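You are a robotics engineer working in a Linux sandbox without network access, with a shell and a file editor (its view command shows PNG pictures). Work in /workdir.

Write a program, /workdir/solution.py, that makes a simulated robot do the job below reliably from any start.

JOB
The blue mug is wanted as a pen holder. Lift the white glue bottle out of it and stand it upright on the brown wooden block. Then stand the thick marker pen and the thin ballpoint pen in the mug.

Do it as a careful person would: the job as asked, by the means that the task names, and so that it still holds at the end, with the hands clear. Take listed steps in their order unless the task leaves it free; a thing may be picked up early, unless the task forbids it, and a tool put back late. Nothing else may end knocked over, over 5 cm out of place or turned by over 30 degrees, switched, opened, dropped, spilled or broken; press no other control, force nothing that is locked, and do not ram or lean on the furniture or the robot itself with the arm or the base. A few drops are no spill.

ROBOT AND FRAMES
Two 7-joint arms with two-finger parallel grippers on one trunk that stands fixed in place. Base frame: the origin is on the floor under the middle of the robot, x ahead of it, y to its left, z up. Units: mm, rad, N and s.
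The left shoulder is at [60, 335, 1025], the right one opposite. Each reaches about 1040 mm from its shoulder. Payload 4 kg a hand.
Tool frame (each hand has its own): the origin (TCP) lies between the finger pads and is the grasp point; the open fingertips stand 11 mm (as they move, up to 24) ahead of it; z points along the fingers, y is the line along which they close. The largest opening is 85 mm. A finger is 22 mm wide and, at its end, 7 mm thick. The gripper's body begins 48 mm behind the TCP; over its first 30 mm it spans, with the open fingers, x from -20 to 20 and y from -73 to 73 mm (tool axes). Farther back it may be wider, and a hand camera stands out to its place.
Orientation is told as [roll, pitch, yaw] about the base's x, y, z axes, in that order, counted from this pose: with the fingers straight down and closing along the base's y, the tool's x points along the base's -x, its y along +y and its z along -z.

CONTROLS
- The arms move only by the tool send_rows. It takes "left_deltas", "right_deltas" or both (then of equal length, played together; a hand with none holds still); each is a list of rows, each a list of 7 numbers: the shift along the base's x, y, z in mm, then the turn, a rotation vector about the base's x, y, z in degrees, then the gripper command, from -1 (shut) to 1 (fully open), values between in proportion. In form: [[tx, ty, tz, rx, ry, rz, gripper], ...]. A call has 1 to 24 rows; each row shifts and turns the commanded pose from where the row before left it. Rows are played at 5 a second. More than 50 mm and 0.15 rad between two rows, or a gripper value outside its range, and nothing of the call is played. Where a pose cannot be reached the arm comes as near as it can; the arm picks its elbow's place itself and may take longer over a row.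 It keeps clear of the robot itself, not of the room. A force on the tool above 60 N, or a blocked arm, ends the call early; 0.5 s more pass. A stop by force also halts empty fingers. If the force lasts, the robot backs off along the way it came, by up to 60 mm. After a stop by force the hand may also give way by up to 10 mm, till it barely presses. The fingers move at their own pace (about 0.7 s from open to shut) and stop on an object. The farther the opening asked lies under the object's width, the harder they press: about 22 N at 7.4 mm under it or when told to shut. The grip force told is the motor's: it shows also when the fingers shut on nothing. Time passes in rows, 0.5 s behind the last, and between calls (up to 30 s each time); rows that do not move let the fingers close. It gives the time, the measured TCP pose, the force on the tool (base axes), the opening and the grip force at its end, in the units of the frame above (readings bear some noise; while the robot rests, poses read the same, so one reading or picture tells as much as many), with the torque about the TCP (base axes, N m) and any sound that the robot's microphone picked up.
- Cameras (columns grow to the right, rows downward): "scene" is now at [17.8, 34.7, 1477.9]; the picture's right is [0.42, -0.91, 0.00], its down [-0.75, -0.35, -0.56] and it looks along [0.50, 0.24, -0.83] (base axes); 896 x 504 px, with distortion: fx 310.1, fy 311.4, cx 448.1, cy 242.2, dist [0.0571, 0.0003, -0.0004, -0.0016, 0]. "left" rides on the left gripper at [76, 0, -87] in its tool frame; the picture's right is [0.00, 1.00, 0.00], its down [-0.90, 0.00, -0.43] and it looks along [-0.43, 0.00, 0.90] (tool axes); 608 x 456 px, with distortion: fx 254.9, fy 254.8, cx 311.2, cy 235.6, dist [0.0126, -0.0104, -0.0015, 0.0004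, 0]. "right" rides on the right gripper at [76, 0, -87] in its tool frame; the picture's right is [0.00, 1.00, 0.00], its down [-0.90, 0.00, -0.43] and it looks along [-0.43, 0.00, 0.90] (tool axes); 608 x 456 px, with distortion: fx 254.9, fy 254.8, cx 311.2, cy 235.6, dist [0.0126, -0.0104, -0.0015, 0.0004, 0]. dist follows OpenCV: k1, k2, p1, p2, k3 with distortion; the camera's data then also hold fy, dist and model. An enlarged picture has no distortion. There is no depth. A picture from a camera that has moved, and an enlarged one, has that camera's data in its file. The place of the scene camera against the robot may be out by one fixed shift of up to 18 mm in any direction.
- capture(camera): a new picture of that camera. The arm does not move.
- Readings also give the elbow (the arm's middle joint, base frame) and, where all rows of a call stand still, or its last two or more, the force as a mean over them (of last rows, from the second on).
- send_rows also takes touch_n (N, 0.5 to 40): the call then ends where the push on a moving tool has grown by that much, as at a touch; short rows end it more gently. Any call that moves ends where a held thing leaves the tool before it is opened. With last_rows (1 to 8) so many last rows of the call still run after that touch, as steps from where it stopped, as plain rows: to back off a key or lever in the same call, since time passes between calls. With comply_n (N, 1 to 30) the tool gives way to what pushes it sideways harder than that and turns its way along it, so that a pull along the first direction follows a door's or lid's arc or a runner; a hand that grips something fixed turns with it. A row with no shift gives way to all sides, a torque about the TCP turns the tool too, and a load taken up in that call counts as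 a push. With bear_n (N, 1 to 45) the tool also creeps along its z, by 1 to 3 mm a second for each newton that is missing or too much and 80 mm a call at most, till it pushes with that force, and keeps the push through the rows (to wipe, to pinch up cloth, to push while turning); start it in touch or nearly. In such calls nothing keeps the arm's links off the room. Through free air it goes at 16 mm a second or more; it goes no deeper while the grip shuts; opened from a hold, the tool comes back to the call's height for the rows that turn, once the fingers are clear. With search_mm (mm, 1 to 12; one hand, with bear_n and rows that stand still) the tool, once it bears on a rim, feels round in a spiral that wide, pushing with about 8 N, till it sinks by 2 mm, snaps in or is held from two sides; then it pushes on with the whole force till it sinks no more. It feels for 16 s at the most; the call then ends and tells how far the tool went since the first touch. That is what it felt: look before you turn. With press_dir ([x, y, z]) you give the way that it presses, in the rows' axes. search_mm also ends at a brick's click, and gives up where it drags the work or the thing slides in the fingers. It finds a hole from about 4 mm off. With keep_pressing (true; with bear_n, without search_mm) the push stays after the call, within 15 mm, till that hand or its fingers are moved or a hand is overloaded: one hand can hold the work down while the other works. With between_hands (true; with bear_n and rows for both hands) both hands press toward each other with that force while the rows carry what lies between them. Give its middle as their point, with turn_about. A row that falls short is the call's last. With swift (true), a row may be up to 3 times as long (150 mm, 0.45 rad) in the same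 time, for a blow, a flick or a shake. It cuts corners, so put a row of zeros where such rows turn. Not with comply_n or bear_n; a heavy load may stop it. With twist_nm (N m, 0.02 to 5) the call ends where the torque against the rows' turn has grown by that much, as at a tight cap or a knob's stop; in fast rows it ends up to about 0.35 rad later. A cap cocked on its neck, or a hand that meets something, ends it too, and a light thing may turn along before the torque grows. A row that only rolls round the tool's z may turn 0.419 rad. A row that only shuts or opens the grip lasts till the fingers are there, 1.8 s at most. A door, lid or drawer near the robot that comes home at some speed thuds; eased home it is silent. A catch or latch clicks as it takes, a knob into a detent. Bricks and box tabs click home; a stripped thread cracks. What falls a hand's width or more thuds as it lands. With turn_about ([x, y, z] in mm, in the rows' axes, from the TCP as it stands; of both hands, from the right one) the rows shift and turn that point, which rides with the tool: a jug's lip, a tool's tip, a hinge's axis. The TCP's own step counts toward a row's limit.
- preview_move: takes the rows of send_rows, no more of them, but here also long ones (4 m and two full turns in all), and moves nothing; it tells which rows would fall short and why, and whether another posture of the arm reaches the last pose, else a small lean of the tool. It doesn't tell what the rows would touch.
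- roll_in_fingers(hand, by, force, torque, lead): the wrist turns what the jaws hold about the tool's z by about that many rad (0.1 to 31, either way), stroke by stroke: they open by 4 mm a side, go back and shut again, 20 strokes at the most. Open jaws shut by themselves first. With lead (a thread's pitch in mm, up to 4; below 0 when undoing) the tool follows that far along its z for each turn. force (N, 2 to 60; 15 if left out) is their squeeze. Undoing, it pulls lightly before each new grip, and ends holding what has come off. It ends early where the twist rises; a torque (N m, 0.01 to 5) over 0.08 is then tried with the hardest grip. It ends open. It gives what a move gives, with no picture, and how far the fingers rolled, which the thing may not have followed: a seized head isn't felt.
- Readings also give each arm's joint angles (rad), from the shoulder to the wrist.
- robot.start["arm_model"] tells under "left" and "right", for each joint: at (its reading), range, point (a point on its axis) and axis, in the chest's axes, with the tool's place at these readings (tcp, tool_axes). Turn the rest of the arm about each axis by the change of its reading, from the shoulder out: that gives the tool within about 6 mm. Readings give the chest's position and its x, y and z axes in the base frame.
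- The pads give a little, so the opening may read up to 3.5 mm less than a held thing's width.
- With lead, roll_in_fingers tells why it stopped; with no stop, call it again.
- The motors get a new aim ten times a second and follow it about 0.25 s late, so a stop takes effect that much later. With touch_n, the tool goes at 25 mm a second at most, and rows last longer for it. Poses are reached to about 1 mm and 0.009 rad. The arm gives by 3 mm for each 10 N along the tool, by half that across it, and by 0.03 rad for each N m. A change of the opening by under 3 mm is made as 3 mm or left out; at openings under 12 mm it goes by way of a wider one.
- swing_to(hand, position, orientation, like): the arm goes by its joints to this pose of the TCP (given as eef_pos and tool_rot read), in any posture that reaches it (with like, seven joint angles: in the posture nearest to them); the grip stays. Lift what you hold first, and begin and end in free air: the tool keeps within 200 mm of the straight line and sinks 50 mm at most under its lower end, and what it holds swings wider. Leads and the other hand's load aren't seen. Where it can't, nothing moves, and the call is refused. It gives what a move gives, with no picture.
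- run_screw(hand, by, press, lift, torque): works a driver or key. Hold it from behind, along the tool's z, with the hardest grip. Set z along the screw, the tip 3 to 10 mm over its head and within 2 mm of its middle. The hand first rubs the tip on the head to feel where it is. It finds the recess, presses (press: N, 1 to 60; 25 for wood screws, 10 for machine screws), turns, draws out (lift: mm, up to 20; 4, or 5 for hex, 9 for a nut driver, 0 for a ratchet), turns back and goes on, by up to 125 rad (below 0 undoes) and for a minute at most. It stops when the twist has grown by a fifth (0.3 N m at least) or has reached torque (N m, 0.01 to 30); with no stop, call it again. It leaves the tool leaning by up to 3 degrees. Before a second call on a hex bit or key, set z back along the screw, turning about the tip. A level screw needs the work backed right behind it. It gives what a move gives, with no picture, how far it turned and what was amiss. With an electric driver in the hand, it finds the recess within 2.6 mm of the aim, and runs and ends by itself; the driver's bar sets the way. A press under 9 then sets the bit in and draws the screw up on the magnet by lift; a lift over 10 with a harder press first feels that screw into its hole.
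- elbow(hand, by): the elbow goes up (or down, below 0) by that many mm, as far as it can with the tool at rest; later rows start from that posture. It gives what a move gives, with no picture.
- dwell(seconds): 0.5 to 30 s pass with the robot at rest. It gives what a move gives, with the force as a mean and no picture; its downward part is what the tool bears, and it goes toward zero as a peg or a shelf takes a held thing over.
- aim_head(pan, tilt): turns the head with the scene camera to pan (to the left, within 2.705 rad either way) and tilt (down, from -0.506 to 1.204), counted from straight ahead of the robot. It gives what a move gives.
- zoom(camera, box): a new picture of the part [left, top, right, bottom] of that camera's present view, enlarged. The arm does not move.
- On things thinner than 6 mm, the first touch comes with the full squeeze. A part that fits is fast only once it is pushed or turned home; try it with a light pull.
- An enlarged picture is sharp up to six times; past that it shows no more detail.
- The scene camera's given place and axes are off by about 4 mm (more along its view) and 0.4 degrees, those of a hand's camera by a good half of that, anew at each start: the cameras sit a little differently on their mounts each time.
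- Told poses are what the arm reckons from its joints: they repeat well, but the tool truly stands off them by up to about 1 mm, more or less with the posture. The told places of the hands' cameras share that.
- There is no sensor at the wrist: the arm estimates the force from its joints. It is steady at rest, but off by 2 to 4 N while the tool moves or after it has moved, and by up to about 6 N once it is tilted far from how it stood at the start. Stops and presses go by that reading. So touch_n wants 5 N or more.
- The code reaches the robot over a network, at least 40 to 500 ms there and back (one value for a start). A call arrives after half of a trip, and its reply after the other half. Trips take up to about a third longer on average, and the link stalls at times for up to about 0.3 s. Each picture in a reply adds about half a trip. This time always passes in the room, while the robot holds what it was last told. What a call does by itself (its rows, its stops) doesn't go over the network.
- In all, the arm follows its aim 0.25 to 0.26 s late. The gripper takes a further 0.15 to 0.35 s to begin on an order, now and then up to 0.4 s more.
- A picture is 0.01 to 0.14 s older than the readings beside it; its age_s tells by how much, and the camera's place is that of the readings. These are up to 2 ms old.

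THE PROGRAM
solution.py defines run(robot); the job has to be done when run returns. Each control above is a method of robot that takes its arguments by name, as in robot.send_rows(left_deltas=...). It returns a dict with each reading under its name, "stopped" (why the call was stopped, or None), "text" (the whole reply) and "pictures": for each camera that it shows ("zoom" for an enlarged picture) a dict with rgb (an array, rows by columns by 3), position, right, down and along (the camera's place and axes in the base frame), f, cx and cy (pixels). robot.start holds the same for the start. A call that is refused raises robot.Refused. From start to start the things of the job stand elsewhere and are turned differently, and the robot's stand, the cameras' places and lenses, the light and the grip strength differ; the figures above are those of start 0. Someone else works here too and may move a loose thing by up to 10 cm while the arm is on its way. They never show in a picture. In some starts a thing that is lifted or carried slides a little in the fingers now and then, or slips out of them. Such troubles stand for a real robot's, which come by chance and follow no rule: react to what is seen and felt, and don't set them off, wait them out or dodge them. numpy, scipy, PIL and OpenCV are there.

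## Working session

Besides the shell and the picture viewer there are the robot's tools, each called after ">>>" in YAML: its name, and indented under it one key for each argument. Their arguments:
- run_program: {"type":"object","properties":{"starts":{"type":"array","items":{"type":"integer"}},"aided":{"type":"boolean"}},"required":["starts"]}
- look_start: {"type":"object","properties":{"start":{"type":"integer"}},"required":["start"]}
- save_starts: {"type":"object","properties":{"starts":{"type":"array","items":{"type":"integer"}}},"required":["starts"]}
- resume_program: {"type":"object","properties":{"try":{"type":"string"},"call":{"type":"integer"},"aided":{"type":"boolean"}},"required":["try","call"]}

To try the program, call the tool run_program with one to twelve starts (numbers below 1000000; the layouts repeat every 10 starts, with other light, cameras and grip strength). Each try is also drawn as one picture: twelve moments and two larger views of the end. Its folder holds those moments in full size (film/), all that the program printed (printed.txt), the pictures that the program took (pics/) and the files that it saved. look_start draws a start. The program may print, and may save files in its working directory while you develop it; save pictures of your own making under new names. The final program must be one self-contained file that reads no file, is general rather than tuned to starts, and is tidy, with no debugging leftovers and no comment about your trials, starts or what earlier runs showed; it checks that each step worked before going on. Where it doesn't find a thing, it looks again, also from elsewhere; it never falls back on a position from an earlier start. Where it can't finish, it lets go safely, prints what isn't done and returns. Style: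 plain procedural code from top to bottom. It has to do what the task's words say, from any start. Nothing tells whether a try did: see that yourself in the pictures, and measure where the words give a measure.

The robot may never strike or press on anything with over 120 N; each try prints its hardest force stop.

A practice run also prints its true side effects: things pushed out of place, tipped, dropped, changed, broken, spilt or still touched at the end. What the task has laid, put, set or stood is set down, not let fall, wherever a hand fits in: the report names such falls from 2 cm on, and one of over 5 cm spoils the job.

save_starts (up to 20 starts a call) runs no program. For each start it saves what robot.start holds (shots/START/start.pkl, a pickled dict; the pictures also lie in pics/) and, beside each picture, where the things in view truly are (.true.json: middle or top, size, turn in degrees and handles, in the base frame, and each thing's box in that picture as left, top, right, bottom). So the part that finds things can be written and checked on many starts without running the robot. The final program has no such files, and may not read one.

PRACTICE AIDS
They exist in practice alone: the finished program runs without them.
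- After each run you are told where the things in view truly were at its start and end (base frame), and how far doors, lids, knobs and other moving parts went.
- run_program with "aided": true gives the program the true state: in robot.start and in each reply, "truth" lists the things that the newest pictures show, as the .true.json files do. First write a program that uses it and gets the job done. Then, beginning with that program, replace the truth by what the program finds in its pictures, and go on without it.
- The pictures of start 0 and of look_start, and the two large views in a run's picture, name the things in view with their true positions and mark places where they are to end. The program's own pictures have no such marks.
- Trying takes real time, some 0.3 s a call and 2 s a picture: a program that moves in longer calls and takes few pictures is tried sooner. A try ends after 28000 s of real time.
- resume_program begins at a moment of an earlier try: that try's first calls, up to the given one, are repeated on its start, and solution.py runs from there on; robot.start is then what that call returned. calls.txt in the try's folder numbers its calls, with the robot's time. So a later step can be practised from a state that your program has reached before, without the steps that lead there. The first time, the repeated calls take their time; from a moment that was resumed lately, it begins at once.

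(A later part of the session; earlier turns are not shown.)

```bash
cd /workdir; ls; ls dev; wc -l dev/p*.py solution.py; cat dev/build.sh; cat dev/log.py
```

```text
__pycache__
dev
dev_bak_013
my
pics
runs
shots
solution.py
start0
am.py
bg.py
build.sh
cal.py
clean.py
clean_020.py
e1.py
e2.py
e3.py
e4.py
ev.sh
exp_head.py
hf.py
hist.py
kin.py
log.py
mont.py
p1_shapes.py
p2_vision.py
p3_motion.py
p4_task.py
pt.py
pt2.py
pt3.py
raw.py
rays.py
re1.py
re2.py
rect.py
rp.py
sc.py
sh.sh
t.py
t1.py
vt.py
   208 dev/p1_shapes.py
   480 dev/p2_vision.py
   327 dev/p3_motion.py
   217 dev/p4_task.py
    37 dev/pt.py
    33 dev/pt2.py
    18 dev/pt3.py
  1310 solution.py
  2630 total
#!/bin/bash
cd /workdir
python - "$1" <<'PY'
import sys
parts=[open(f'dev/{n}.py').read().strip('\n') for n in ('p1_shapes','p2_vision','p3_motion','p4_task')]
s='\n\n\n'.join(parts)+'\n'
open('dev/clean.py','w').write(s)
open('solution.py','w').write(s+(open('dev/log.py').read() if sys.argv[1]=='log' else ''))
PY
python -m py_compile solution.py && wc -l solution.py


# ======== DEV LOGGING (not part of the final program)
import time as _time, pickle as _pickle, builtins as _b
def print(*a,**k):
    with open('log.txt','a') as f: _b.print(*a,file=f)
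    if str(a[0]).startswith(('Done','Not','The ','real')): _b.print(*a)
np.set_printoptions(precision=1, suppress=True, linewidth=200)
_NM={'mug':'mug','bottle':'glue bottle','block':'burnishing block','marker':'marker pen','ballpoint':'ballpoint pen'}
_D=SimpleNamespace(n=0,truth={},rgb={},t0=_time.time(),fits={})
class _R:
    def __init__(s,r): s.r=r; s.start=r.start; s.Refused=r.Refused
    def __getattr__(s,k):
        f=getattr(s.r,k)
        def g(**kw):
            r=f(**kw)
            if k=='zoom':
                _D.rgb[kw['camera']]=r['pictures']['zoom']
                _D.truth.update({t['name']:t for t in r.get('truth') or []})
            elif k=='send_rows':
                h='left' if 'left_deltas' in kw else 'right'; w=_D.w; old=w.read; w.read=r; p=tool_pose(w,h); w.read=old
                ex={a:b for a,b in r.items() if a not in('text','truth','pictures','t','chest position','chest axes','head pan, tilt','stopped') and not a.startswith(('left_','right_','left joints','right joints','stopped')) and b is not None}
                print(f"   t{r['t']:.0f} {h[0]} n{len(kw[h+'_deltas'])} {p.round(0).astype(int).tolist()} w{r[h+'_grip_width']} F{r[h+'_ft_force']} q{np.round(r[h+'_joint angles'],1).tolist()}",('STOP '+r['stopped'][:75]) if r['stopped'] else '',str(ex)[:200] if ex else '')
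            elif k=='elbow': print('   elbow',kw,np.round(r[kw['hand']+'_joint angles'],1).tolist(),r['stopped'])
            elif k=='preview_move' and 'every row is in reach' not in r['text']: print('   PREVIEW',r['text'][:300].replace('\n',' '))
            return r
        return g
_set_up=set_up
def set_up(robot):
    _D.w=_set_up(_R(robot)); return _D.w
def _overlay(w,view):
    im=_D.rgb[view.camera]['rgb'][...,::-1].copy(); im[~view.free]=im[~view.free]//4*3+np.uint8([0,0,50])
    for n,p in w.poses.items():
        for _,c in PARTS[n]:
            px,d=project(view,carry(p,c))
            if d.min()>15: cv2.polylines(im,[outline(px)],True,(0,255,0),1,cv2.LINE_AA,shift=4)
    return cv2.resize(im,(int(im.shape[1]*456/im.shape[0]),456))
_look=look
def look(w,whole=110):
    _D.truth={}; t0=_time.process_time()
    before=dict(poses=dict(w.poses),held=w.held and dict(vars(w.held)),belief=w.belief,table=w.table,cameras={k:dict(vars(v)) for k,v in w.cameras.items()})
    seen=_look(w,whole); _D.n+=1; s=''
    for n in PARTS:
        if n not in w.poses: s+=f' {n[:3]}:NONE'; continue
        p=w.poses[n]; fit=judge(evidence_for(w,n,w.views),n,p); c=on_axis(p,LENGTH[n]/2) if n in LENGTH else p[:3,3]
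        s+=f" | {n[:3]}{'' if n in seen else ' held' if w.held and w.held.name==n else ' UNSEEN'} m{fit.match:.2f} s{fit.shown:.1f}"
        old=before['poses'].get(n)
        if old is None or displacement(n,old,p)>6: s+=f" @{c.round().astype(int).tolist()} y{bearing(p[:3,2] if n in PENS else p[:3,0]):.0f} e{np.degrees(np.arcsin(np.clip(p[2,2],-1,1))):.0f}"
        t=_D.truth.get(_NM[n])
        if t:
            if n=='mug': c=carry(p,np.array([[19.,0,47]]))[0]
            if n=='block': c=c+11*UP
            s+=f" d{(c-t['centre']).round().astype(int).tolist()}".replace(', ',',')
    print(f"LOOK{_D.n} tb{w.table:.1f} cpu{_time.process_time()-t0:.1f}",s)
    if w.held: print('   grip foot',on_axis(w.held.grip,w.held.foot),'top',on_axis(w.held.grip,LENGTH[w.held.name]-w.held.foot),'axis',(w.held.grip[:3,2]*57.3))
    cv2.imwrite(f'look{_D.n:02d}.jpg',np.hstack([_overlay(w,v) for v in w.views]),[1,80])
    _pickle.dump(dict(before=before,after=dict(w.poses),read={k:v for k,v in w.read.items() if k!='pictures'},arms=w.arms,truth=_D.truth,whole=whole,
        pics={k:dict(v,rgb=cv2.imencode('.png',v['rgb'])[1]) for k,v in _D.rgb.items()}),open(f'look{_D.n:02d}.pkl','wb'))
    return seen
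_fb=find_bench
def find_bench(w,views):
    r=_fb(w,views); print('BENCH',r,w.table)
    _pickle.dump(dict(before=dict(poses={},held=None,belief=None,table=0,cameras={k:dict(vars(v),error=np.eye(4),wood=np.float32([0.03,-0.12,5])) for k,v in w.cameras.items()}),read={k:v for k,v in w.read.items() if k!='pictures'},arms=w.arms,truth=_D.truth,
        pics={k:dict(v,rgb=cv2.imencode('.png',v['rgb'])[1]) for k,v in _D.rgb.items()}),open(f'look00.pkl','wb'))
    return r
_close_in=close_in
def close_in(w,needed,planner):
    def pl(previous):
        t0=_time.process_time()
        for o in planner(previous):
            print(f"  plan {o.hand} cost{o.cost:.2f} goal{o.goal.round().astype(int).tolist()}",getattr(o,'key',''),getattr(o,'numbers',''),f'cpu{_time.process_time()-t0:.1f}'); yield o
    print('CLOSE_IN',needed,w.held and w.held.name)
    r=_close_in(w,needed,pl)
    if r is None: print('  NO PLAN')
    return r
_run=run
def run(robot):
    _run(robot); print('real',round(_time.time()-_D.t0),'cpu',round(_time.process_time()))
```

```bash
cd /workdir; cat dev/p1_shapes.py dev/p2_vision.py
```

```text
"""Stands the glue bottle on the wooden block, then the marker and the ballpoint pen in the mug.

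A hand that is not working waits at a post from which its camera watches the bench. Each thing
is found by fitting its coloured shape to the pictures of all three cameras, and every move is
checked against these shapes. Units are mm and degrees. A tool pose is (x, y, z, heading, roll,
tilt): tilt 0 points the fingers down, a positive tilt raises them toward the heading, camera on top.
"""
import itertools
from functools import lru_cache
from types import SimpleNamespace

import cv2
import numpy as np
from scipy.ndimage import maximum_filter1d
from scipy.optimize import least_squares
from scipy.spatial import ConvexHull
from scipy.spatial.transform import Rotation

HANDS = ("left", "right")
CAMERAS = ("scene", "left", "right")
PENS = ("marker", "ballpoint")
UP = np.array([0.0, 0.0, 1.0])

ZONE_X, ZONE_Y = (400, 1080), (-420, 420)  # what the arms can reach of the bench
ZONE_MIDDLE = np.array([740, 0, 780])
CLUTTER_HEIGHT = 90                        # assumed for whatever else covers the wood

POST = (480, 340, 1080, -50, 0, 55)        # poses of the left hand; the right one's are mirror images
LOOKOUTS = [(660, 130, 1090, -25, 0, 25), (760, 330, 1080, -65, 0, 45), (520, 120, 1120, -30, 0, 10)]
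COARSE = (12, 6, 3, 1.5, 0.7, 0.3)         # steps of a fit that may start far off
CHANCE = 0.3                               # a shape matches this well by chance
OPEN = 85
HEADROOM = 25                              # under the hand and its load on the way
TOO_COSTLY = 7                             # a plan of this cost is too tight or too far to reach

MUG_HEIGHT, MUG_FLOOR, MUG_BORE = 95, 7, 35.5
BLOCK_HEIGHT = 22
CAP_HEIGHT, CAP_WIDTH = 133, 29            # of the lower edge of the bottle's cap
NOZZLE_ABOVE_CAP = 32                      # where fingers that slide off the cap catch again
LENGTH = {"bottle": 175, "marker": 135, "ballpoint": 118}
LYING_WIDTH = {"bottle": 66, "marker": 17.5, "ballpoint": 9}
LYING_HEIGHT = {"bottle": 21, "marker": 9, "ballpoint": 4.5}  # of the axis
GRIP_INSET = {"bottle": 85, "marker": 13, "ballpoint": 8}     # from the end that is to be on top
TARGET = {"bottle": "block", "marker": "mug", "ballpoint": "mug"}


# ---------------------------------------------------------------- frames and shapes

def frame(position=(0, 0, 0), rotation=np.eye(3)):
    """A 4 x 4 pose, or a stack of them."""
    shape = np.broadcast_shapes(np.shape(position)[:-1], np.shape(rotation)[:-2])
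    result = np.tile(np.eye(4), shape + (1, 1))
    result[..., :3, :3] = rotation
    result[..., :3, 3] = position
    return result


def carry(pose, points):
    """Points of a pose's own frame (or of each in a stack) in the outer frame."""
    return points @ np.swapaxes(pose[..., :3, :3], -1, -2) + pose[..., None, :3, 3]


def within(pose, points):
    """Points of the outer frame in a pose's own frame."""
    return (points - pose[:3, 3]) @ pose[:3, :3]


def on_axis(pose, station):
    return pose[..., :3, 3] + station * pose[..., :3, 2]


def turned_about(pivot, rotation_vector):
    turn = Rotation.from_rotvec(rotation_vector).as_matrix()
    return frame(pivot - turn @ pivot, turn)


def unit(vector):
    return vector / np.linalg.norm(vector, axis=-1, keepdims=True)


def bearing(vector):
    return np.degrees(np.arctan2(vector[..., 1], vector[..., 0]))


def nearest_turn(angle, reference):
    return reference + (angle - reference + 180) % 360 - 180


def box(xs, ys, zs):
    return np.array(list(itertools.product(xs, ys, zs)), float)


def turned(*rings, sides=16):
    """Corners of a solid round z, from rings of (z, radius) or (z, radius in x, radius in y)."""
    angles = np.arange(sides) * 2 * np.pi / sides
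    return np.array([(r[1] * np.cos(a), r[-1] * np.sin(a), r[0]) for r in rings for a in angles])


def handle_parts():
    line = [(38, 78), (55, 81), (68, 70), (72, 56), (66, 40), (54, 25), (38, 17)]
    ball = np.vstack([np.diag([3.5, 6.5, 3.5]), -np.diag([3.5, 6.5, 3.5]), box((-2, 2), (-4, 4), (-2, 2))])
    return [("blue", np.vstack([ball + (a[0], 0, a[1]), ball + (b[0], 0, b[1])]))
            for a, b in zip(line, line[1:])]


# Each thing as convex parts with their colours; z runs up from the foot, or along a pen.
PARTS = {
    "mug": [("blue", turned((0, 36), (4, 38.5), (MUG_HEIGHT, 38.5), sides=24)),
            ("any", turned((MUG_HEIGHT - 0.1, 38.5), (MUG_HEIGHT, 38.5), sides=24))] + handle_parts(),
    "bottle": [("label", turned((0, 30, 18), (4, 33, 21), (92, 33, 21))),
               ("label", turned((92, 33, 21), (100, 33, 21), (133, 13))),
               ("purple", turned((133, 14.3), (151, 14.3))),
               ("purple", turned((151, 7), (175, 3)))],
    "block": [("brown", np.vstack([box((-60, 60), (-35, 35), (2, 19)),
                                   box((-57, 57), (-32, 32), (0, BLOCK_HEIGHT))]))],
    "marker": [("black", turned((0, 8.3), (8, 8.3))),
               ("white", turned((8, 8.6), (87, 8.6))),
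               ("black", turned((87, 9), (135, 9)))],
    "ballpoint": [("teal or black", turned((0, 4.1), (35, 4.1), sides=8)),
                  ("teal", turned((35, 4.1), (71, 4.1), sides=8)),
                  ("black", turned((71, 4.7), (104, 4.7), (118, 1), sides=8))],
}
KEY_PART = {"mug": 0, "bottle": 2, "block": 0, "marker": 1, "ballpoint": 1}  # the most telling one
WEIGHT = {"purple": 3, "teal": 2, "label": 0.35, "any": 0}                   # of a colour, if not 1


def middle(name):
    """The middle of a thing's most telling part, in its own frame."""
    corners = PARTS[name][KEY_PART[name]][1]
    return (corners.min(0) + corners.max(0)) / 2


def fingertip(opening):
    """How far the fingertips stand ahead of the TCP."""
    return np.sqrt(57.15 ** 2 - (opening / 2 - 5.7) ** 2) - 33


def hand_parts(opening):
    """The hand as (convex part, room to leave round it), in the tool frame; fingers first."""
    half, tip = opening / 2, fingertip(opening)
    finger = np.vstack([box((-11, 11), (half, half + 7), (tip - 38, tip)),
                        box((-8, 8), (half + 13,), (tip - 42, tip - 7))])
    linkage = np.vstack([box((-14, 14), (half + 1, half + 29), (tip - 42,)),
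                         box((-19, 19), (half + 1,), (tip - 50,)),
                         box((-19, 19), (60 + half / 6,), (-58 - 0.6 * half, -70 - 0.6 * half)),
                         box((-19, 19), (7, 38), (-85,))])
    mirror = np.array([1, -1, 1])
    return [(finger, 0), (finger * mirror, 0), (linkage, 2), (linkage * mirror, 2),
            (box((-20, 20), (-22, 22), (-100, -48)), 2),
            (box((-54, -20), (-16, 16), (-122, -80)), 5),
            (box((68, 106), (-15, 15), (-117, -80)), 5),
            (box((36, 75), (-46, 46), (-163, -134)), 6),
            (turned((-98, 38), (-260, 38), sides=8), 6),
            (turned((-250, 52), (-358, 52), sides=8), 10)]


def skin(corners, spacing):
    """Points spread along the edges of a convex part."""
    edges = {tuple(sorted(pair)) for face in ConvexHull(corners).simplices
             for pair in itertools.combinations(face, 2)}
    points = np.vstack([corners] + [
        np.linspace(corners[a], corners[b], 2 + int(np.linalg.norm(corners[a] - corners[b]) / spacing))
        for a, b in sorted(edges)])
    return points[np.unique(np.round(points / spacing), axis=0, return_index=True)[1]]


@lru_cache(maxsize=None)
def hand_skin(opening):
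    """Points on the hand, the room to leave round each, and which of them are on the fingers."""
    parts = [(skin(corners, 7 + 2.2 * room), room) for corners, room in hand_parts(opening)]
    rooms = np.concatenate([np.full(len(points), room) for points, room in parts])
    return np.vstack([points for points, _ in parts]), rooms, rooms == 0


@lru_cache(maxsize=None)
def thing_skin(name):
    spacing = {"bottle": 14, "marker": 7, "ballpoint": 4}[name]
    return np.vstack([skin(corners, spacing) for _, corners in PARTS[name]])


@lru_cache(maxsize=None)
def thing_faces(name):
    """The planes that bound each part of a thing, and the corners of a box round all of it."""
    corners = np.vstack([part for _, part in PARTS[name]])
    faces = [np.unique(ConvexHull(part).equations.round(3), axis=0) for _, part in PARTS[name]]
    return faces, corners.min(0), corners.max(0)


def gap_to(name, pose, points, far=40.0):
    """How far each point is from a thing (below 0: inside it), up to `far`."""
    faces, low, high = thing_faces(name)
    local = within(pose, points)
    near = np.all((local > low - far) & (local < high + far), axis=-1)
    local = local[near]
    found = np.min([(local @ planes[:, :3].T + planes[:, 3]).max(1) for planes in faces], axis=0)
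    if name == "mug":
        found = np.maximum(found, MUG_BORE - np.hypot(local[:, 0], local[:, 1]))
    gaps = np.full(near.shape, far)
    gaps[near] = np.minimum(found, far)
    return gaps


def displacement(name, before, after):
    """How far a thing has moved between two poses; the spin of a round thing hardly counts."""
    marks = np.array([[0, 0, 0], [0, 0, LENGTH.get(name, 0)], [30 if name == "block" else 3, 0, 0]], float)
    return np.linalg.norm(carry(after, marks) - carry(before, marks), axis=1).max()


# ---------------------------------------------------------------- pictures

def camera_pose(picture):
    axes = np.column_stack([picture[key] for key in ("right", "down", "along")])
    return frame(picture["position"], Rotation.from_matrix(axes).as_matrix())


def project(view, points):
    """Pixels and depths of points."""
    local = within(view.eye, points)
    depth = np.maximum(local[..., 2:], 1.0)
    return local[..., :2] * view.f / depth + view.centre, depth[..., 0]


def sample(view, image, points):
    """An image's values where points appear in a view; 0 outside of it."""
    pixels = np.rint(project(view, points)[0]).astype(int)
    inside = np.all((pixels >= 0) & (pixels < image.shape[1::-1]), axis=-1)
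    values = np.zeros(inside.shape + image.shape[2:], image.dtype)
    values[inside] = image[pixels[inside][:, 1], pixels[inside][:, 0]]
    return values


def outline(pixels):
    """The convex outline of some pixels, in sixteenths of a pixel."""
    return cv2.convexHull(np.rint(np.clip(pixels, -2e4, 2e4) * 16).astype(np.int32))


def robot_mask(w, view):
    """Where the robot's arms and hands show in a view."""
    mask = np.zeros(view.tone.shape[:2], np.uint8)
    ball = turned((-45, 35), (0, 60), (45, 35), sides=8)
    for hand in HANDS:
        tool = tool_frame(w, hand)
        parts = [carry(tool, corners) for corners, _ in hand_parts(w.read[hand + "_grip_width"])]
        if hand != view.camera:
            joints = [w.arms[hand].shoulder, np.array(w.read[hand + "_elbow"]), on_axis(tool, -w.arms[hand].hand)]
            parts += [np.vstack([ball + a, ball + b]) for a, b in zip(joints, joints[1:])]
        for corners in parts[:5] if hand == view.camera else parts:
            pixels, depth = project(view, corners)
            if depth.min() > 5:
                rim = 1.0 if hand == view.camera else 5.0
                cv2.fillConvexPoly(mask, outline(pixels), 1, shift=4)
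                cv2.polylines(mask, [outline(pixels)], True, 1, int(1 + 2 * rim * view.f / depth.mean()), shift=4)
    return mask > 0


def bench_points(w, view):
    """Where each pixel's line of sight meets the plane of the bench."""
    pixels = np.dstack(np.indices(view.tone.shape[:2])[::-1])
    rays = np.dstack([(pixels - view.centre) / view.f, np.ones(pixels.shape[:2])]) @ view.eye[:3, :3].T
    return view.eye[:3, 3] + rays * (w.table - view.eye[2, 3]) / np.minimum(rays[..., 2:], -0.01)


def ramp(value, threshold, width):
    return np.clip((value - threshold) / width, -1, 1)


def classify(w, view):
    """Rates each pixel from -1 to 1 for each colour, by how it differs from the bench's wood."""
    camera = w.cameras[view.camera]
    view.eye = view.told @ camera.error
    view.free = ~robot_mask(w, view)
    red, blue, light = np.moveaxis(view.tone - camera.wood, 2, 0)
    wood = -ramp(np.hypot(red, blue), 0.07, 0.02)
    bare = light[(wood > 0) & view.free]
    light = light - (np.median(bare) if bare.size > 0.1 * light.size else 0)
    teal = np.minimum(ramp(-red, 0.17, 0.07), -ramp(blue, 0.3, 0.07))
    paler = ramp(blue - red + 0.15 * np.clip(light, 0, 0.3), 0.085, 0.04)
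    grey = np.minimum.reduce([paler, -ramp(blue, 0.3, 0.07), -ramp(-red, 0.2, 0.05)])
    black = np.maximum(np.minimum(grey, ramp(-light, 0.25, 0.2)),
                       np.minimum(ramp(-light, 1.0, 0.2), -ramp(np.hypot(red, blue), 0.3, 0.07)))
    view.dull = np.dstack([np.minimum(grey, ramp(light, -0.3, 0.2)), black, np.maximum(grey, black), teal])
    if w.backdrop:
        # A dull colour tells nothing where the background has it too.
        telling = sample(w.backdrop, w.backdrop.telling, bench_points(w, view))
        view.dull = np.where(telling, view.dull, np.minimum(view.dull, CHANCE))
    white, black, grey, teal = np.moveaxis(view.dull, 2, 0)
    purple = np.minimum(ramp(blue, 0.35, 0.15), ramp(red, 0.05, 0.08))
    view.colours = {
        "wood": wood, "teal": teal, "white": white, "black": black, "purple": purple, "any": np.zeros_like(wood),
        "blue": np.minimum(ramp(blue, 0.33, 0.15), ramp(-red, 0.1, 0.1)),
        "brown": np.minimum(ramp(red - blue, 0.15, 0.06), ramp(red, 0.065, 0.03)),
        "label": np.maximum(grey, purple),
        "teal or black": np.maximum(teal, black),
    }


def take_view(w, name, points=None):
    """A picture of one camera, enlarged to the given points if there are any."""
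    camera = w.cameras[name]
    carrier = np.eye(4) if name == "scene" else tool_frame(w, name)
    limits = np.tile(camera.size, 2)
    window = limits * [0, 0, 1, 1]
    if points is not None:
        camera.eye = carrier @ camera.mount @ camera.error
        pixels = project(camera, points)[0]
        wanted = np.clip(np.r_[pixels.min(0), pixels.max(0)], 0, limits)
        if np.all(wanted[2:] - wanted[:2] > 40):
            window = wanted
    picture = w.robot.zoom(camera=name, box=[int(edge) for edge in window])["pictures"]["zoom"]
    logs = np.log(cv2.GaussianBlur(picture["rgb"].astype(np.float32), (0, 0), 0.8) + 8)
    tone = np.dstack([logs[..., 0] - logs[..., 1], logs[..., 2] - logs[..., 1], logs.mean(2)])
    view = SimpleNamespace(camera=name, told=camera_pose(picture), tone=tone, f=picture["f"],
                           centre=np.array([picture["cx"], picture["cy"]]))
    camera.mount = np.linalg.inv(carrier) @ view.told
    classify(w, view)
    return view


# ---------------------------------------------------------------- fitting shapes to pictures

def paint(view, name, pose):
    """Draws a thing: part i as 1 + i, a band round it as 1 + i + the number of parts.

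    Gives the drawing and the slice of the view that it covers."""
    projected = [project(view, carry(pose, corners)) for _, corners in PARTS[name]]
< truncated lines 326-381 >
...) + window], drawing[None], 0).sum()
    return total


def judge(evidence, name, pose):
    """A pose with how much of the thing shows (1: one whole view), how well that matches, and both in one."""
    visible, whole = 1.0, 1.0
    weights = np.array([0] + [WEIGHT.get(colour, 1) for colour, _ in PARTS[name]] + [0] * len(PARTS[name]))
    for view, _, counts, area in evidence:
        drawing, window = paint(view, name, pose)
        visible += (weights[drawing] * counts[window]).sum()
        whole = max(whole, area * weights[drawing].sum())
    score = agreement(evidence, name, pose)
    shown = visible / whole if visible > 1 else 0
    return SimpleNamespace(pose=pose, shown=shown, match=CHANCE + score / visible, merit=score / whole)


def refine(evidence, name, pose_of, start, steps=(4, 2, 1, 0.5)):
    """Climbs from `start` to the numbers whose pose agrees best with the pictures."""
    best = np.array(start, float)
    top = agreement(evidence, name, pose_of(best))
    for step in steps:
        for _ in range(10):
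            before = top
            for move in np.eye(len(best)) * step:
                for numbers in (best + move, best - move):
                    score = agreement(evidence, name, pose_of(numbers))
                    if score > top:
                        best, top = numbers, score
                        break
            if top == before:
                break
    return judge(evidence, name, pose_of(best))


def refine_along(evidence, name, pose, pivot, shifts, turns, **options):
    """Refines a pose by shifts along some directions and turns about some axes through a pivot."""
    shifts, turns = np.reshape(shifts, (-1, 3)), np.reshape(turns, (-1, 3))

    def pose_of(numbers):
        return frame(numbers[:len(shifts)] @ shifts) @ turned_about(pivot, numbers[len(shifts):] @ turns / 60) @ pose

    return refine(evidence, name, pose_of, np.zeros(len(shifts) + len(turns)), **options)


# ---------------------------------------------------------------- finding the things

def support(w, name, places):
    """The height of what a thing rests on at these (x, y): bench, block or the mug's floor."""
    places = np.asarray(places)[..., :2]
    points = np.concatenate([places, np.full(places.shape[:-1] + (1,), w.table)], -1)
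    height = points[..., 2].copy()
    if name in LENGTH and "block" in w.poses:
        height += BLOCK_HEIGHT * np.all(np.abs(within(w.poses["block"], points)[..., :2]) < (57, 32), axis=-1)
    if name == "bottle" and "mug" in w.poses:
        height += MUG_FLOOR * (np.linalg.norm(places - w.poses["mug"][:2, 3], axis=-1) < 25)
    return height


def resting_pose(w, name, lying, numbers):
    """The pose(s) of a thing at rest, from (x, y) of its key part and its turn as an arc at 60 mm."""
    numbers = np.asarray(numbers, float)
    turn = Rotation.from_rotvec(numbers[..., 2:] / 60 * UP).as_matrix()
    height = support(w, name, numbers) + (LYING_HEIGHT[name] if lying else middle(name)[2])
    if lying:
        turn = turn @ np.array([[0, 0, 1], [1, 0, 0], [0, 1, 0]])
    return frame(np.concatenate([numbers[..., :2], height[..., None]], -1) - turn @ middle(name), turn)


def leaning_pose(w, name, flipped, numbers):
    """The pose of a pen in the mug, from (x, y) of its foot and of where it passes the rim."""
    room = MUG_BORE - LYING_HEIGHT[name] + 1
    low, high = (spot * min(1.0, room / max(np.linalg.norm(spot), 1e-6)) for spot in np.reshape(numbers, (2, 2)))
    axis = unit(np.r_[high - low, MUG_HEIGHT - MUG_FLOOR - LYING_HEIGHT[name] / 2])
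    foot = w.poses["mug"][:3, 3] + np.r_[low, MUG_FLOOR + LYING_HEIGHT[name] * np.hypot(*axis[:2])]
    if flipped:
        foot, axis = foot + LENGTH[name] * axis, -axis
    side = unit(np.cross([0, 1, 0], axis))
    return frame(foot, np.column_stack([side, np.cross(axis, side), axis]))


def zone_grid(step):
    xs, ys = np.arange(*ZONE_X, step), np.arange(*ZONE_Y, step)
    return np.stack(np.meshgrid(xs, ys, indexing="ij"), -1).astype(float)


def votes_for(evidence, number, points):
    """What points score, in all views together, under one number of a drawing."""
    return sum(sample(view, scores[number], points) / area for view, scores, _, area in evidence)


def resting_guesses(w, evidence, name, lying, count):
    """The likeliest places of a thing at rest anywhere in the zone, as (votes, numbers)."""
    places = zone_grid(3 if name == "ballpoint" else 6).reshape(-1, 2)
    height = support(w, name, places) + (LYING_HEIGHT[name] if lying else middle(name)[2])
    votes = votes_for(evidence, 1 + KEY_PART[name], np.c_[places, height])
    places = places[votes > max(0, 0.3 * votes.max())]
    if not len(places):
        return []
    arcs = np.linspace(0, 120 * np.pi, 36 if lying else 8, endpoint=False)
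    numbers = np.c_[np.repeat(places, len(arcs), 0), np.tile(arcs, len(places))]
    poses = resting_pose(w, name, lying, numbers)
    votes = np.zeros(len(numbers))
    for i, (_, corners) in enumerate(PARTS[name]):
        centre, half = corners.mean(0), np.ptp(corners, axis=0) / 2
        probes = {1 + i: centre + 0.6 * np.diag(half)[np.argmax(half)] * [[-1], [0], [1]]}
        if name in PENS:
            probes[1 + i + len(PARTS[name])] = centre + [[half[0] + 8, 0, 0], [-half[0] - 8, 0, 0]]
        for number, points in probes.items():
            votes += votes_for(evidence, number, carry(poses, points)).sum(1)
    guesses = []
    while len(guesses) < count and votes.max() > 0:
        best = numbers[np.argmax(votes)]
        guesses.append((votes.max(), best))
        alike = np.cos((numbers[:, 2] - best[2]) / 60) > 0.5
        votes[alike & (np.linalg.norm(numbers[:, :2] - best[:2], axis=1) < 40)] = 0
    return guesses


def resting_fits(w, evidence, name):
    fits = []
    for lying in {"mug": [False], "block": [False], "bottle": [False, True]}.get(name, [True]):
        for _, guess in resting_guesses(w, evidence, name, lying, 3):
            fits.append(refine(evidence, name, lambda numbers: resting_pose(w, name, lying, numbers), guess, COARSE))
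    return [settle(evidence, name, fit.pose) for fit in fits] if name == "mug" else fits


def best_turn(evidence, name, pose, pivot, axis):
    """The best of a thing's poses all round an axis."""
    turns = [turned_about(pivot, angle * axis) @ pose for angle in np.arange(0, 2 * np.pi, np.pi / 12)]
    return max(turns, key=lambda option: agreement(evidence, name, option))


def leaning_fits(w, evidence, name):
    spots = [np.zeros(2)] + list(turned((0, 24), sides=6)[:, :2])
    starts = [np.r_[low, high] for low in spots for high in turned((0, 28), sides=14)[:, :2]]
    fits = []
    for flipped in (False, True):
        def pose_of(numbers):
            return leaning_pose(w, name, flipped, numbers)
        rough = [judge(evidence, name, pose_of(start)) for start in starts]
        ranks = np.argsort([-fit.merit - fit.shown for fit in rough])  # a near miss before a hidden pose
        fits += [refine(evidence, name, pose_of, starts[i]) for i in ranks[:3]]
    return fits


def convincing(fit):
    return fit.merit > 0.04 and fit.shown > 0.25


def settle(evidence, name, pose):
    """Refines the pose of a thing at rest by sliding and turning it on what it rests on."""
    if name in ("mug", "bottle") and pose[2, 2] > 0.99:
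        pose = best_turn(evidence, name, pose, pose[:3, 3], pose[:3, 2])
    return refine_along(evidence, name, pose, carry(pose, middle(name)[None])[0], np.eye(3)[:2], UP)


def likeliest(name, expected, fits):
    """The best fit, given that a thing is more likely to be near where it is expected."""
    return max(fits, key=lambda fit: fit.merit - min(0.008 * displacement(name, expected, fit.pose), 0.25))


def find(w, name, views):
    """Searches the pictures for a thing that is not in a hand, and notes its pose if it shows."""
    evidence = evidence_for(w, name, views)
    fits = [judge(evidence, name, w.poses[name]), settle(evidence, name, w.poses[name])] if name in w.poses else []
    if not (fits and fits[1].match > 0.6 and fits[1].shown > 1 and is_level(fits[1].pose)):
        fits += resting_fits(w, evidence, name)
        if name in PENS and "mug" in w.poses:
            fits += leaning_fits(w, evidence, name)
    if not fits:
        return False
    if name in w.poses:
        # Only a strong likeness may move a thing far, or from a place that does not show empty.
        reach = 70 if fits[0].merit > -0.05 else 160
        fits = [fit for fit in fits if displacement(name, w.poses[name], fit.pose) < reach or fit.merit > 0.55]
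    best = max(fits, key=lambda fit: fit.merit)
    if name in LENGTH and best.shown > 1.5 and best.match < 0.5:
        askew = refine_along(evidence, name, best.pose, on_axis(best.pose, LENGTH[name] / 2), np.eye(3), np.eye(3))
        if askew.match > best.match + 0.2:
            fits.append(askew)
    best = likeliest(name, w.poses.get(name, best.pose), fits)
    found = convincing(best) and (name in w.poses or best.merit > 0.15)
    if found:
        w.poses[name] = best.pose
    return found


def find_held(w, views):
    """Finds how the held thing sits in the fingers, if it has plainly slid or swung between them."""
    name, tool = w.held.name, tool_frame(w, w.held.hand)
    evidence = evidence_for(w, name, views)
    pads, axes = on_axis(tool, 15), tool[:3, :3].T
    pose = w.poses[name]
    if name == "bottle":
        pose = best_turn(evidence, name, pose, pose[:3, 3], pose[:3, 2])
    fits = [judge(evidence, name, pose), refine_along(evidence, name, pose, pads, axes, axes[1])]
    if fits[0].match < CHANCE:
        fits.append(refine_along(evidence, name, best_turn(evidence, name, pose, pads, axes[1]), pads, axes, axes[1]))
    best = likeliest(name, pose, fits)
    if convincing(best) and best.match > fits[0].match + 0.08:
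        pose = best.pose
    w.poses[name], w.held.grip = pose, np.linalg.inv(tool) @ pose


def in_mug(w, name, pose):
    """Whether a thing in this pose reaches well down into the mug."""
    if "mug" not in w.poses:
        return False
    ends = within(w.poses["mug"], carry(pose, np.array([[0, 0, 0], [0, 0, LENGTH[name]]], float)))
    foot, top = ends[np.argsort(ends[:, 2])]
    return np.hypot(*foot[:2]) < MUG_BORE and foot[2] < 0.6 * MUG_HEIGHT and top[2] > 0.9 * MUG_HEIGHT


def is_level(pose):
    """Whether a thing stands upright or lies flat."""
    return abs(pose[2, 2]) > 0.9999 or abs(pose[2, 2]) < 0.01


def align_cameras(w, views, names):
    """Corrects the cameras' mounts and the bench's height, so that all views agree on these things.

    What earlier pictures told is kept as w.belief: its numbers, and a matrix of their weights."""
    centres = [carry(w.poses[name], middle(name)[None])[0] - w.table * UP for name in names]
    rays = []
    for i, name in enumerate(names):
        for evidence in evidence_for(w, name, views):
            view = evidence[0]
            fit = refine_along([evidence], name, w.poses[name], centres[i], view.eye[:3, :2].T, [], steps=COARSE)
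            centre = carry(fit.pose, middle(name)[None])
            if fit.match > 0.4 and fit.shown > 0.6 and sample(view, view.free, centre)[0]:
                ray = within(view.eye, centre[0])
                rays.append((i, view, unit(ray) / (1 + ray[2] / view.f)))

    def unpack(numbers):
        errors = numbers[:18].reshape(3, 6)
        mounts = frame(errors[:, :3], Rotation.from_rotvec(errors[:, 3:], degrees=True).as_matrix())
        return dict(zip(CAMERAS, mounts)), np.c_[numbers[19:].reshape(-1, 2), np.full(len(names), numbers[18])]

    def misses(numbers):
        errors, shifts = unpack(numbers)
        off = [np.cross(within(view.told @ errors[view.camera], centres[i] + shifts[i]), ray) for i, view, ray in rays]
        return np.concatenate([weights @ (numbers[:19] - believed), numbers[19:] / 50] + off)

    believed, weights = w.belief
    found = least_squares(misses, np.r_[believed, np.zeros(2 * len(names))], loss="soft_l1", f_scale=2)
    spread = np.linalg.inv(found.jac.T @ found.jac)[:19, :19]
    w.belief = found.x[:19], np.linalg.cholesky(np.linalg.inv(spread)).T
    errors, shifts = unpack(found.x)
    slides = dict(zip(names, shifts[:, :2]))
    for name in w.poses:
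        w.poses[name] = frame(np.r_[slides.get(name, (0, 0)), found.x[18] - w.table]) @ w.poses[name]
    w.table = found.x[18]
    for view in views:
        w.cameras[view.camera].error = errors[view.camera]
        classify(w, view)


def note_bench_height(w, height):
    """Adds a felt height of the bench, good to a millimetre, to what is believed."""
    believed, weights = w.belief
    both = np.vstack([weights, np.eye(19)[18]])
    w.belief = np.linalg.lstsq(both, np.r_[weights @ believed, height], rcond=None)[0], both


def find_bench(w, views):
    """Finds the mug, and by it the bench's height and the colour of the wood in each camera."""
    evidence = evidence_for(w, "mug", views)
    options = []
    for w.table in np.arange(550.0, 1000.0, 12.0):
        for _, guess in resting_guesses(w, evidence, "mug", False, 1):
            options.append(judge(evidence, "mug", resting_pose(w, "mug", False, guess)))
    if not options:
        return False
    pose = max(options, key=lambda fit: fit.merit).pose
    fit = refine_along(evidence, "mug", pose, pose[:3, 3], np.eye(3), UP, steps=COARSE)
    if fit.match < 0.1:
        return False
    w.poses["mug"], w.table = fit.pose, fit.pose[2, 3]
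    around = fit.pose[:3, 3] + turned(*[(0, radius) for radius in range(70, 200, 10)], sides=60)
    for view in views:
        tones = sample(view, view.tone, around)[sample(view, view.free, around)]
        if len(tones) > 50:
            w.cameras[view.camera].wood = np.median(tones, axis=0)
        classify(w, view)
    doubts = [10, 10, 10, 0.35, 0.35, 0.35] + [2.5, 2.5, 3.5, 0.25, 0.25, 0.25] * 2 + [50]
    w.belief = np.r_[np.zeros(18), w.table], np.diag(1 / np.array(doubts))
    align_cameras(w, views, ["mug"])
    del w.poses["mug"]
    return find(w, "mug", views)


def map_clutter(w, views):
    """Notes where the bench begins and how far each spot of it is from anything that covers the wood."""
    step = 5
    places = zone_grid(step)
    points = np.dstack([places, np.full(places.shape[:2], w.table)])
    bare = np.any([sample(view, (view.colours["wood"] > 0) & view.free, points) for view in views], axis=0)
    bare = cv2.morphologyEx(bare.astype(np.uint8), cv2.MORPH_OPEN, np.ones((3, 3), np.uint8)) > 0
    w.front = places[np.argmax(bare.mean(1) > 0.5 * bare.mean(1).max()), 0, 0]
    covered = ~bare & (places[..., 0] > w.front + 2 * step)
    for name, pose in w.poses.items():
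        covered &= gap_to(name, pose, points) > 30
    covered = cv2.morphologyEx(covered.astype(np.uint8), cv2.MORPH_OPEN, np.ones((7, 7), np.uint8))
    w.clutter = step * (cv2.distanceTransform(1 - covered, cv2.DIST_L2, 3)
                        - cv2.distanceTransform(covered, cv2.DIST_L2, 3))
```

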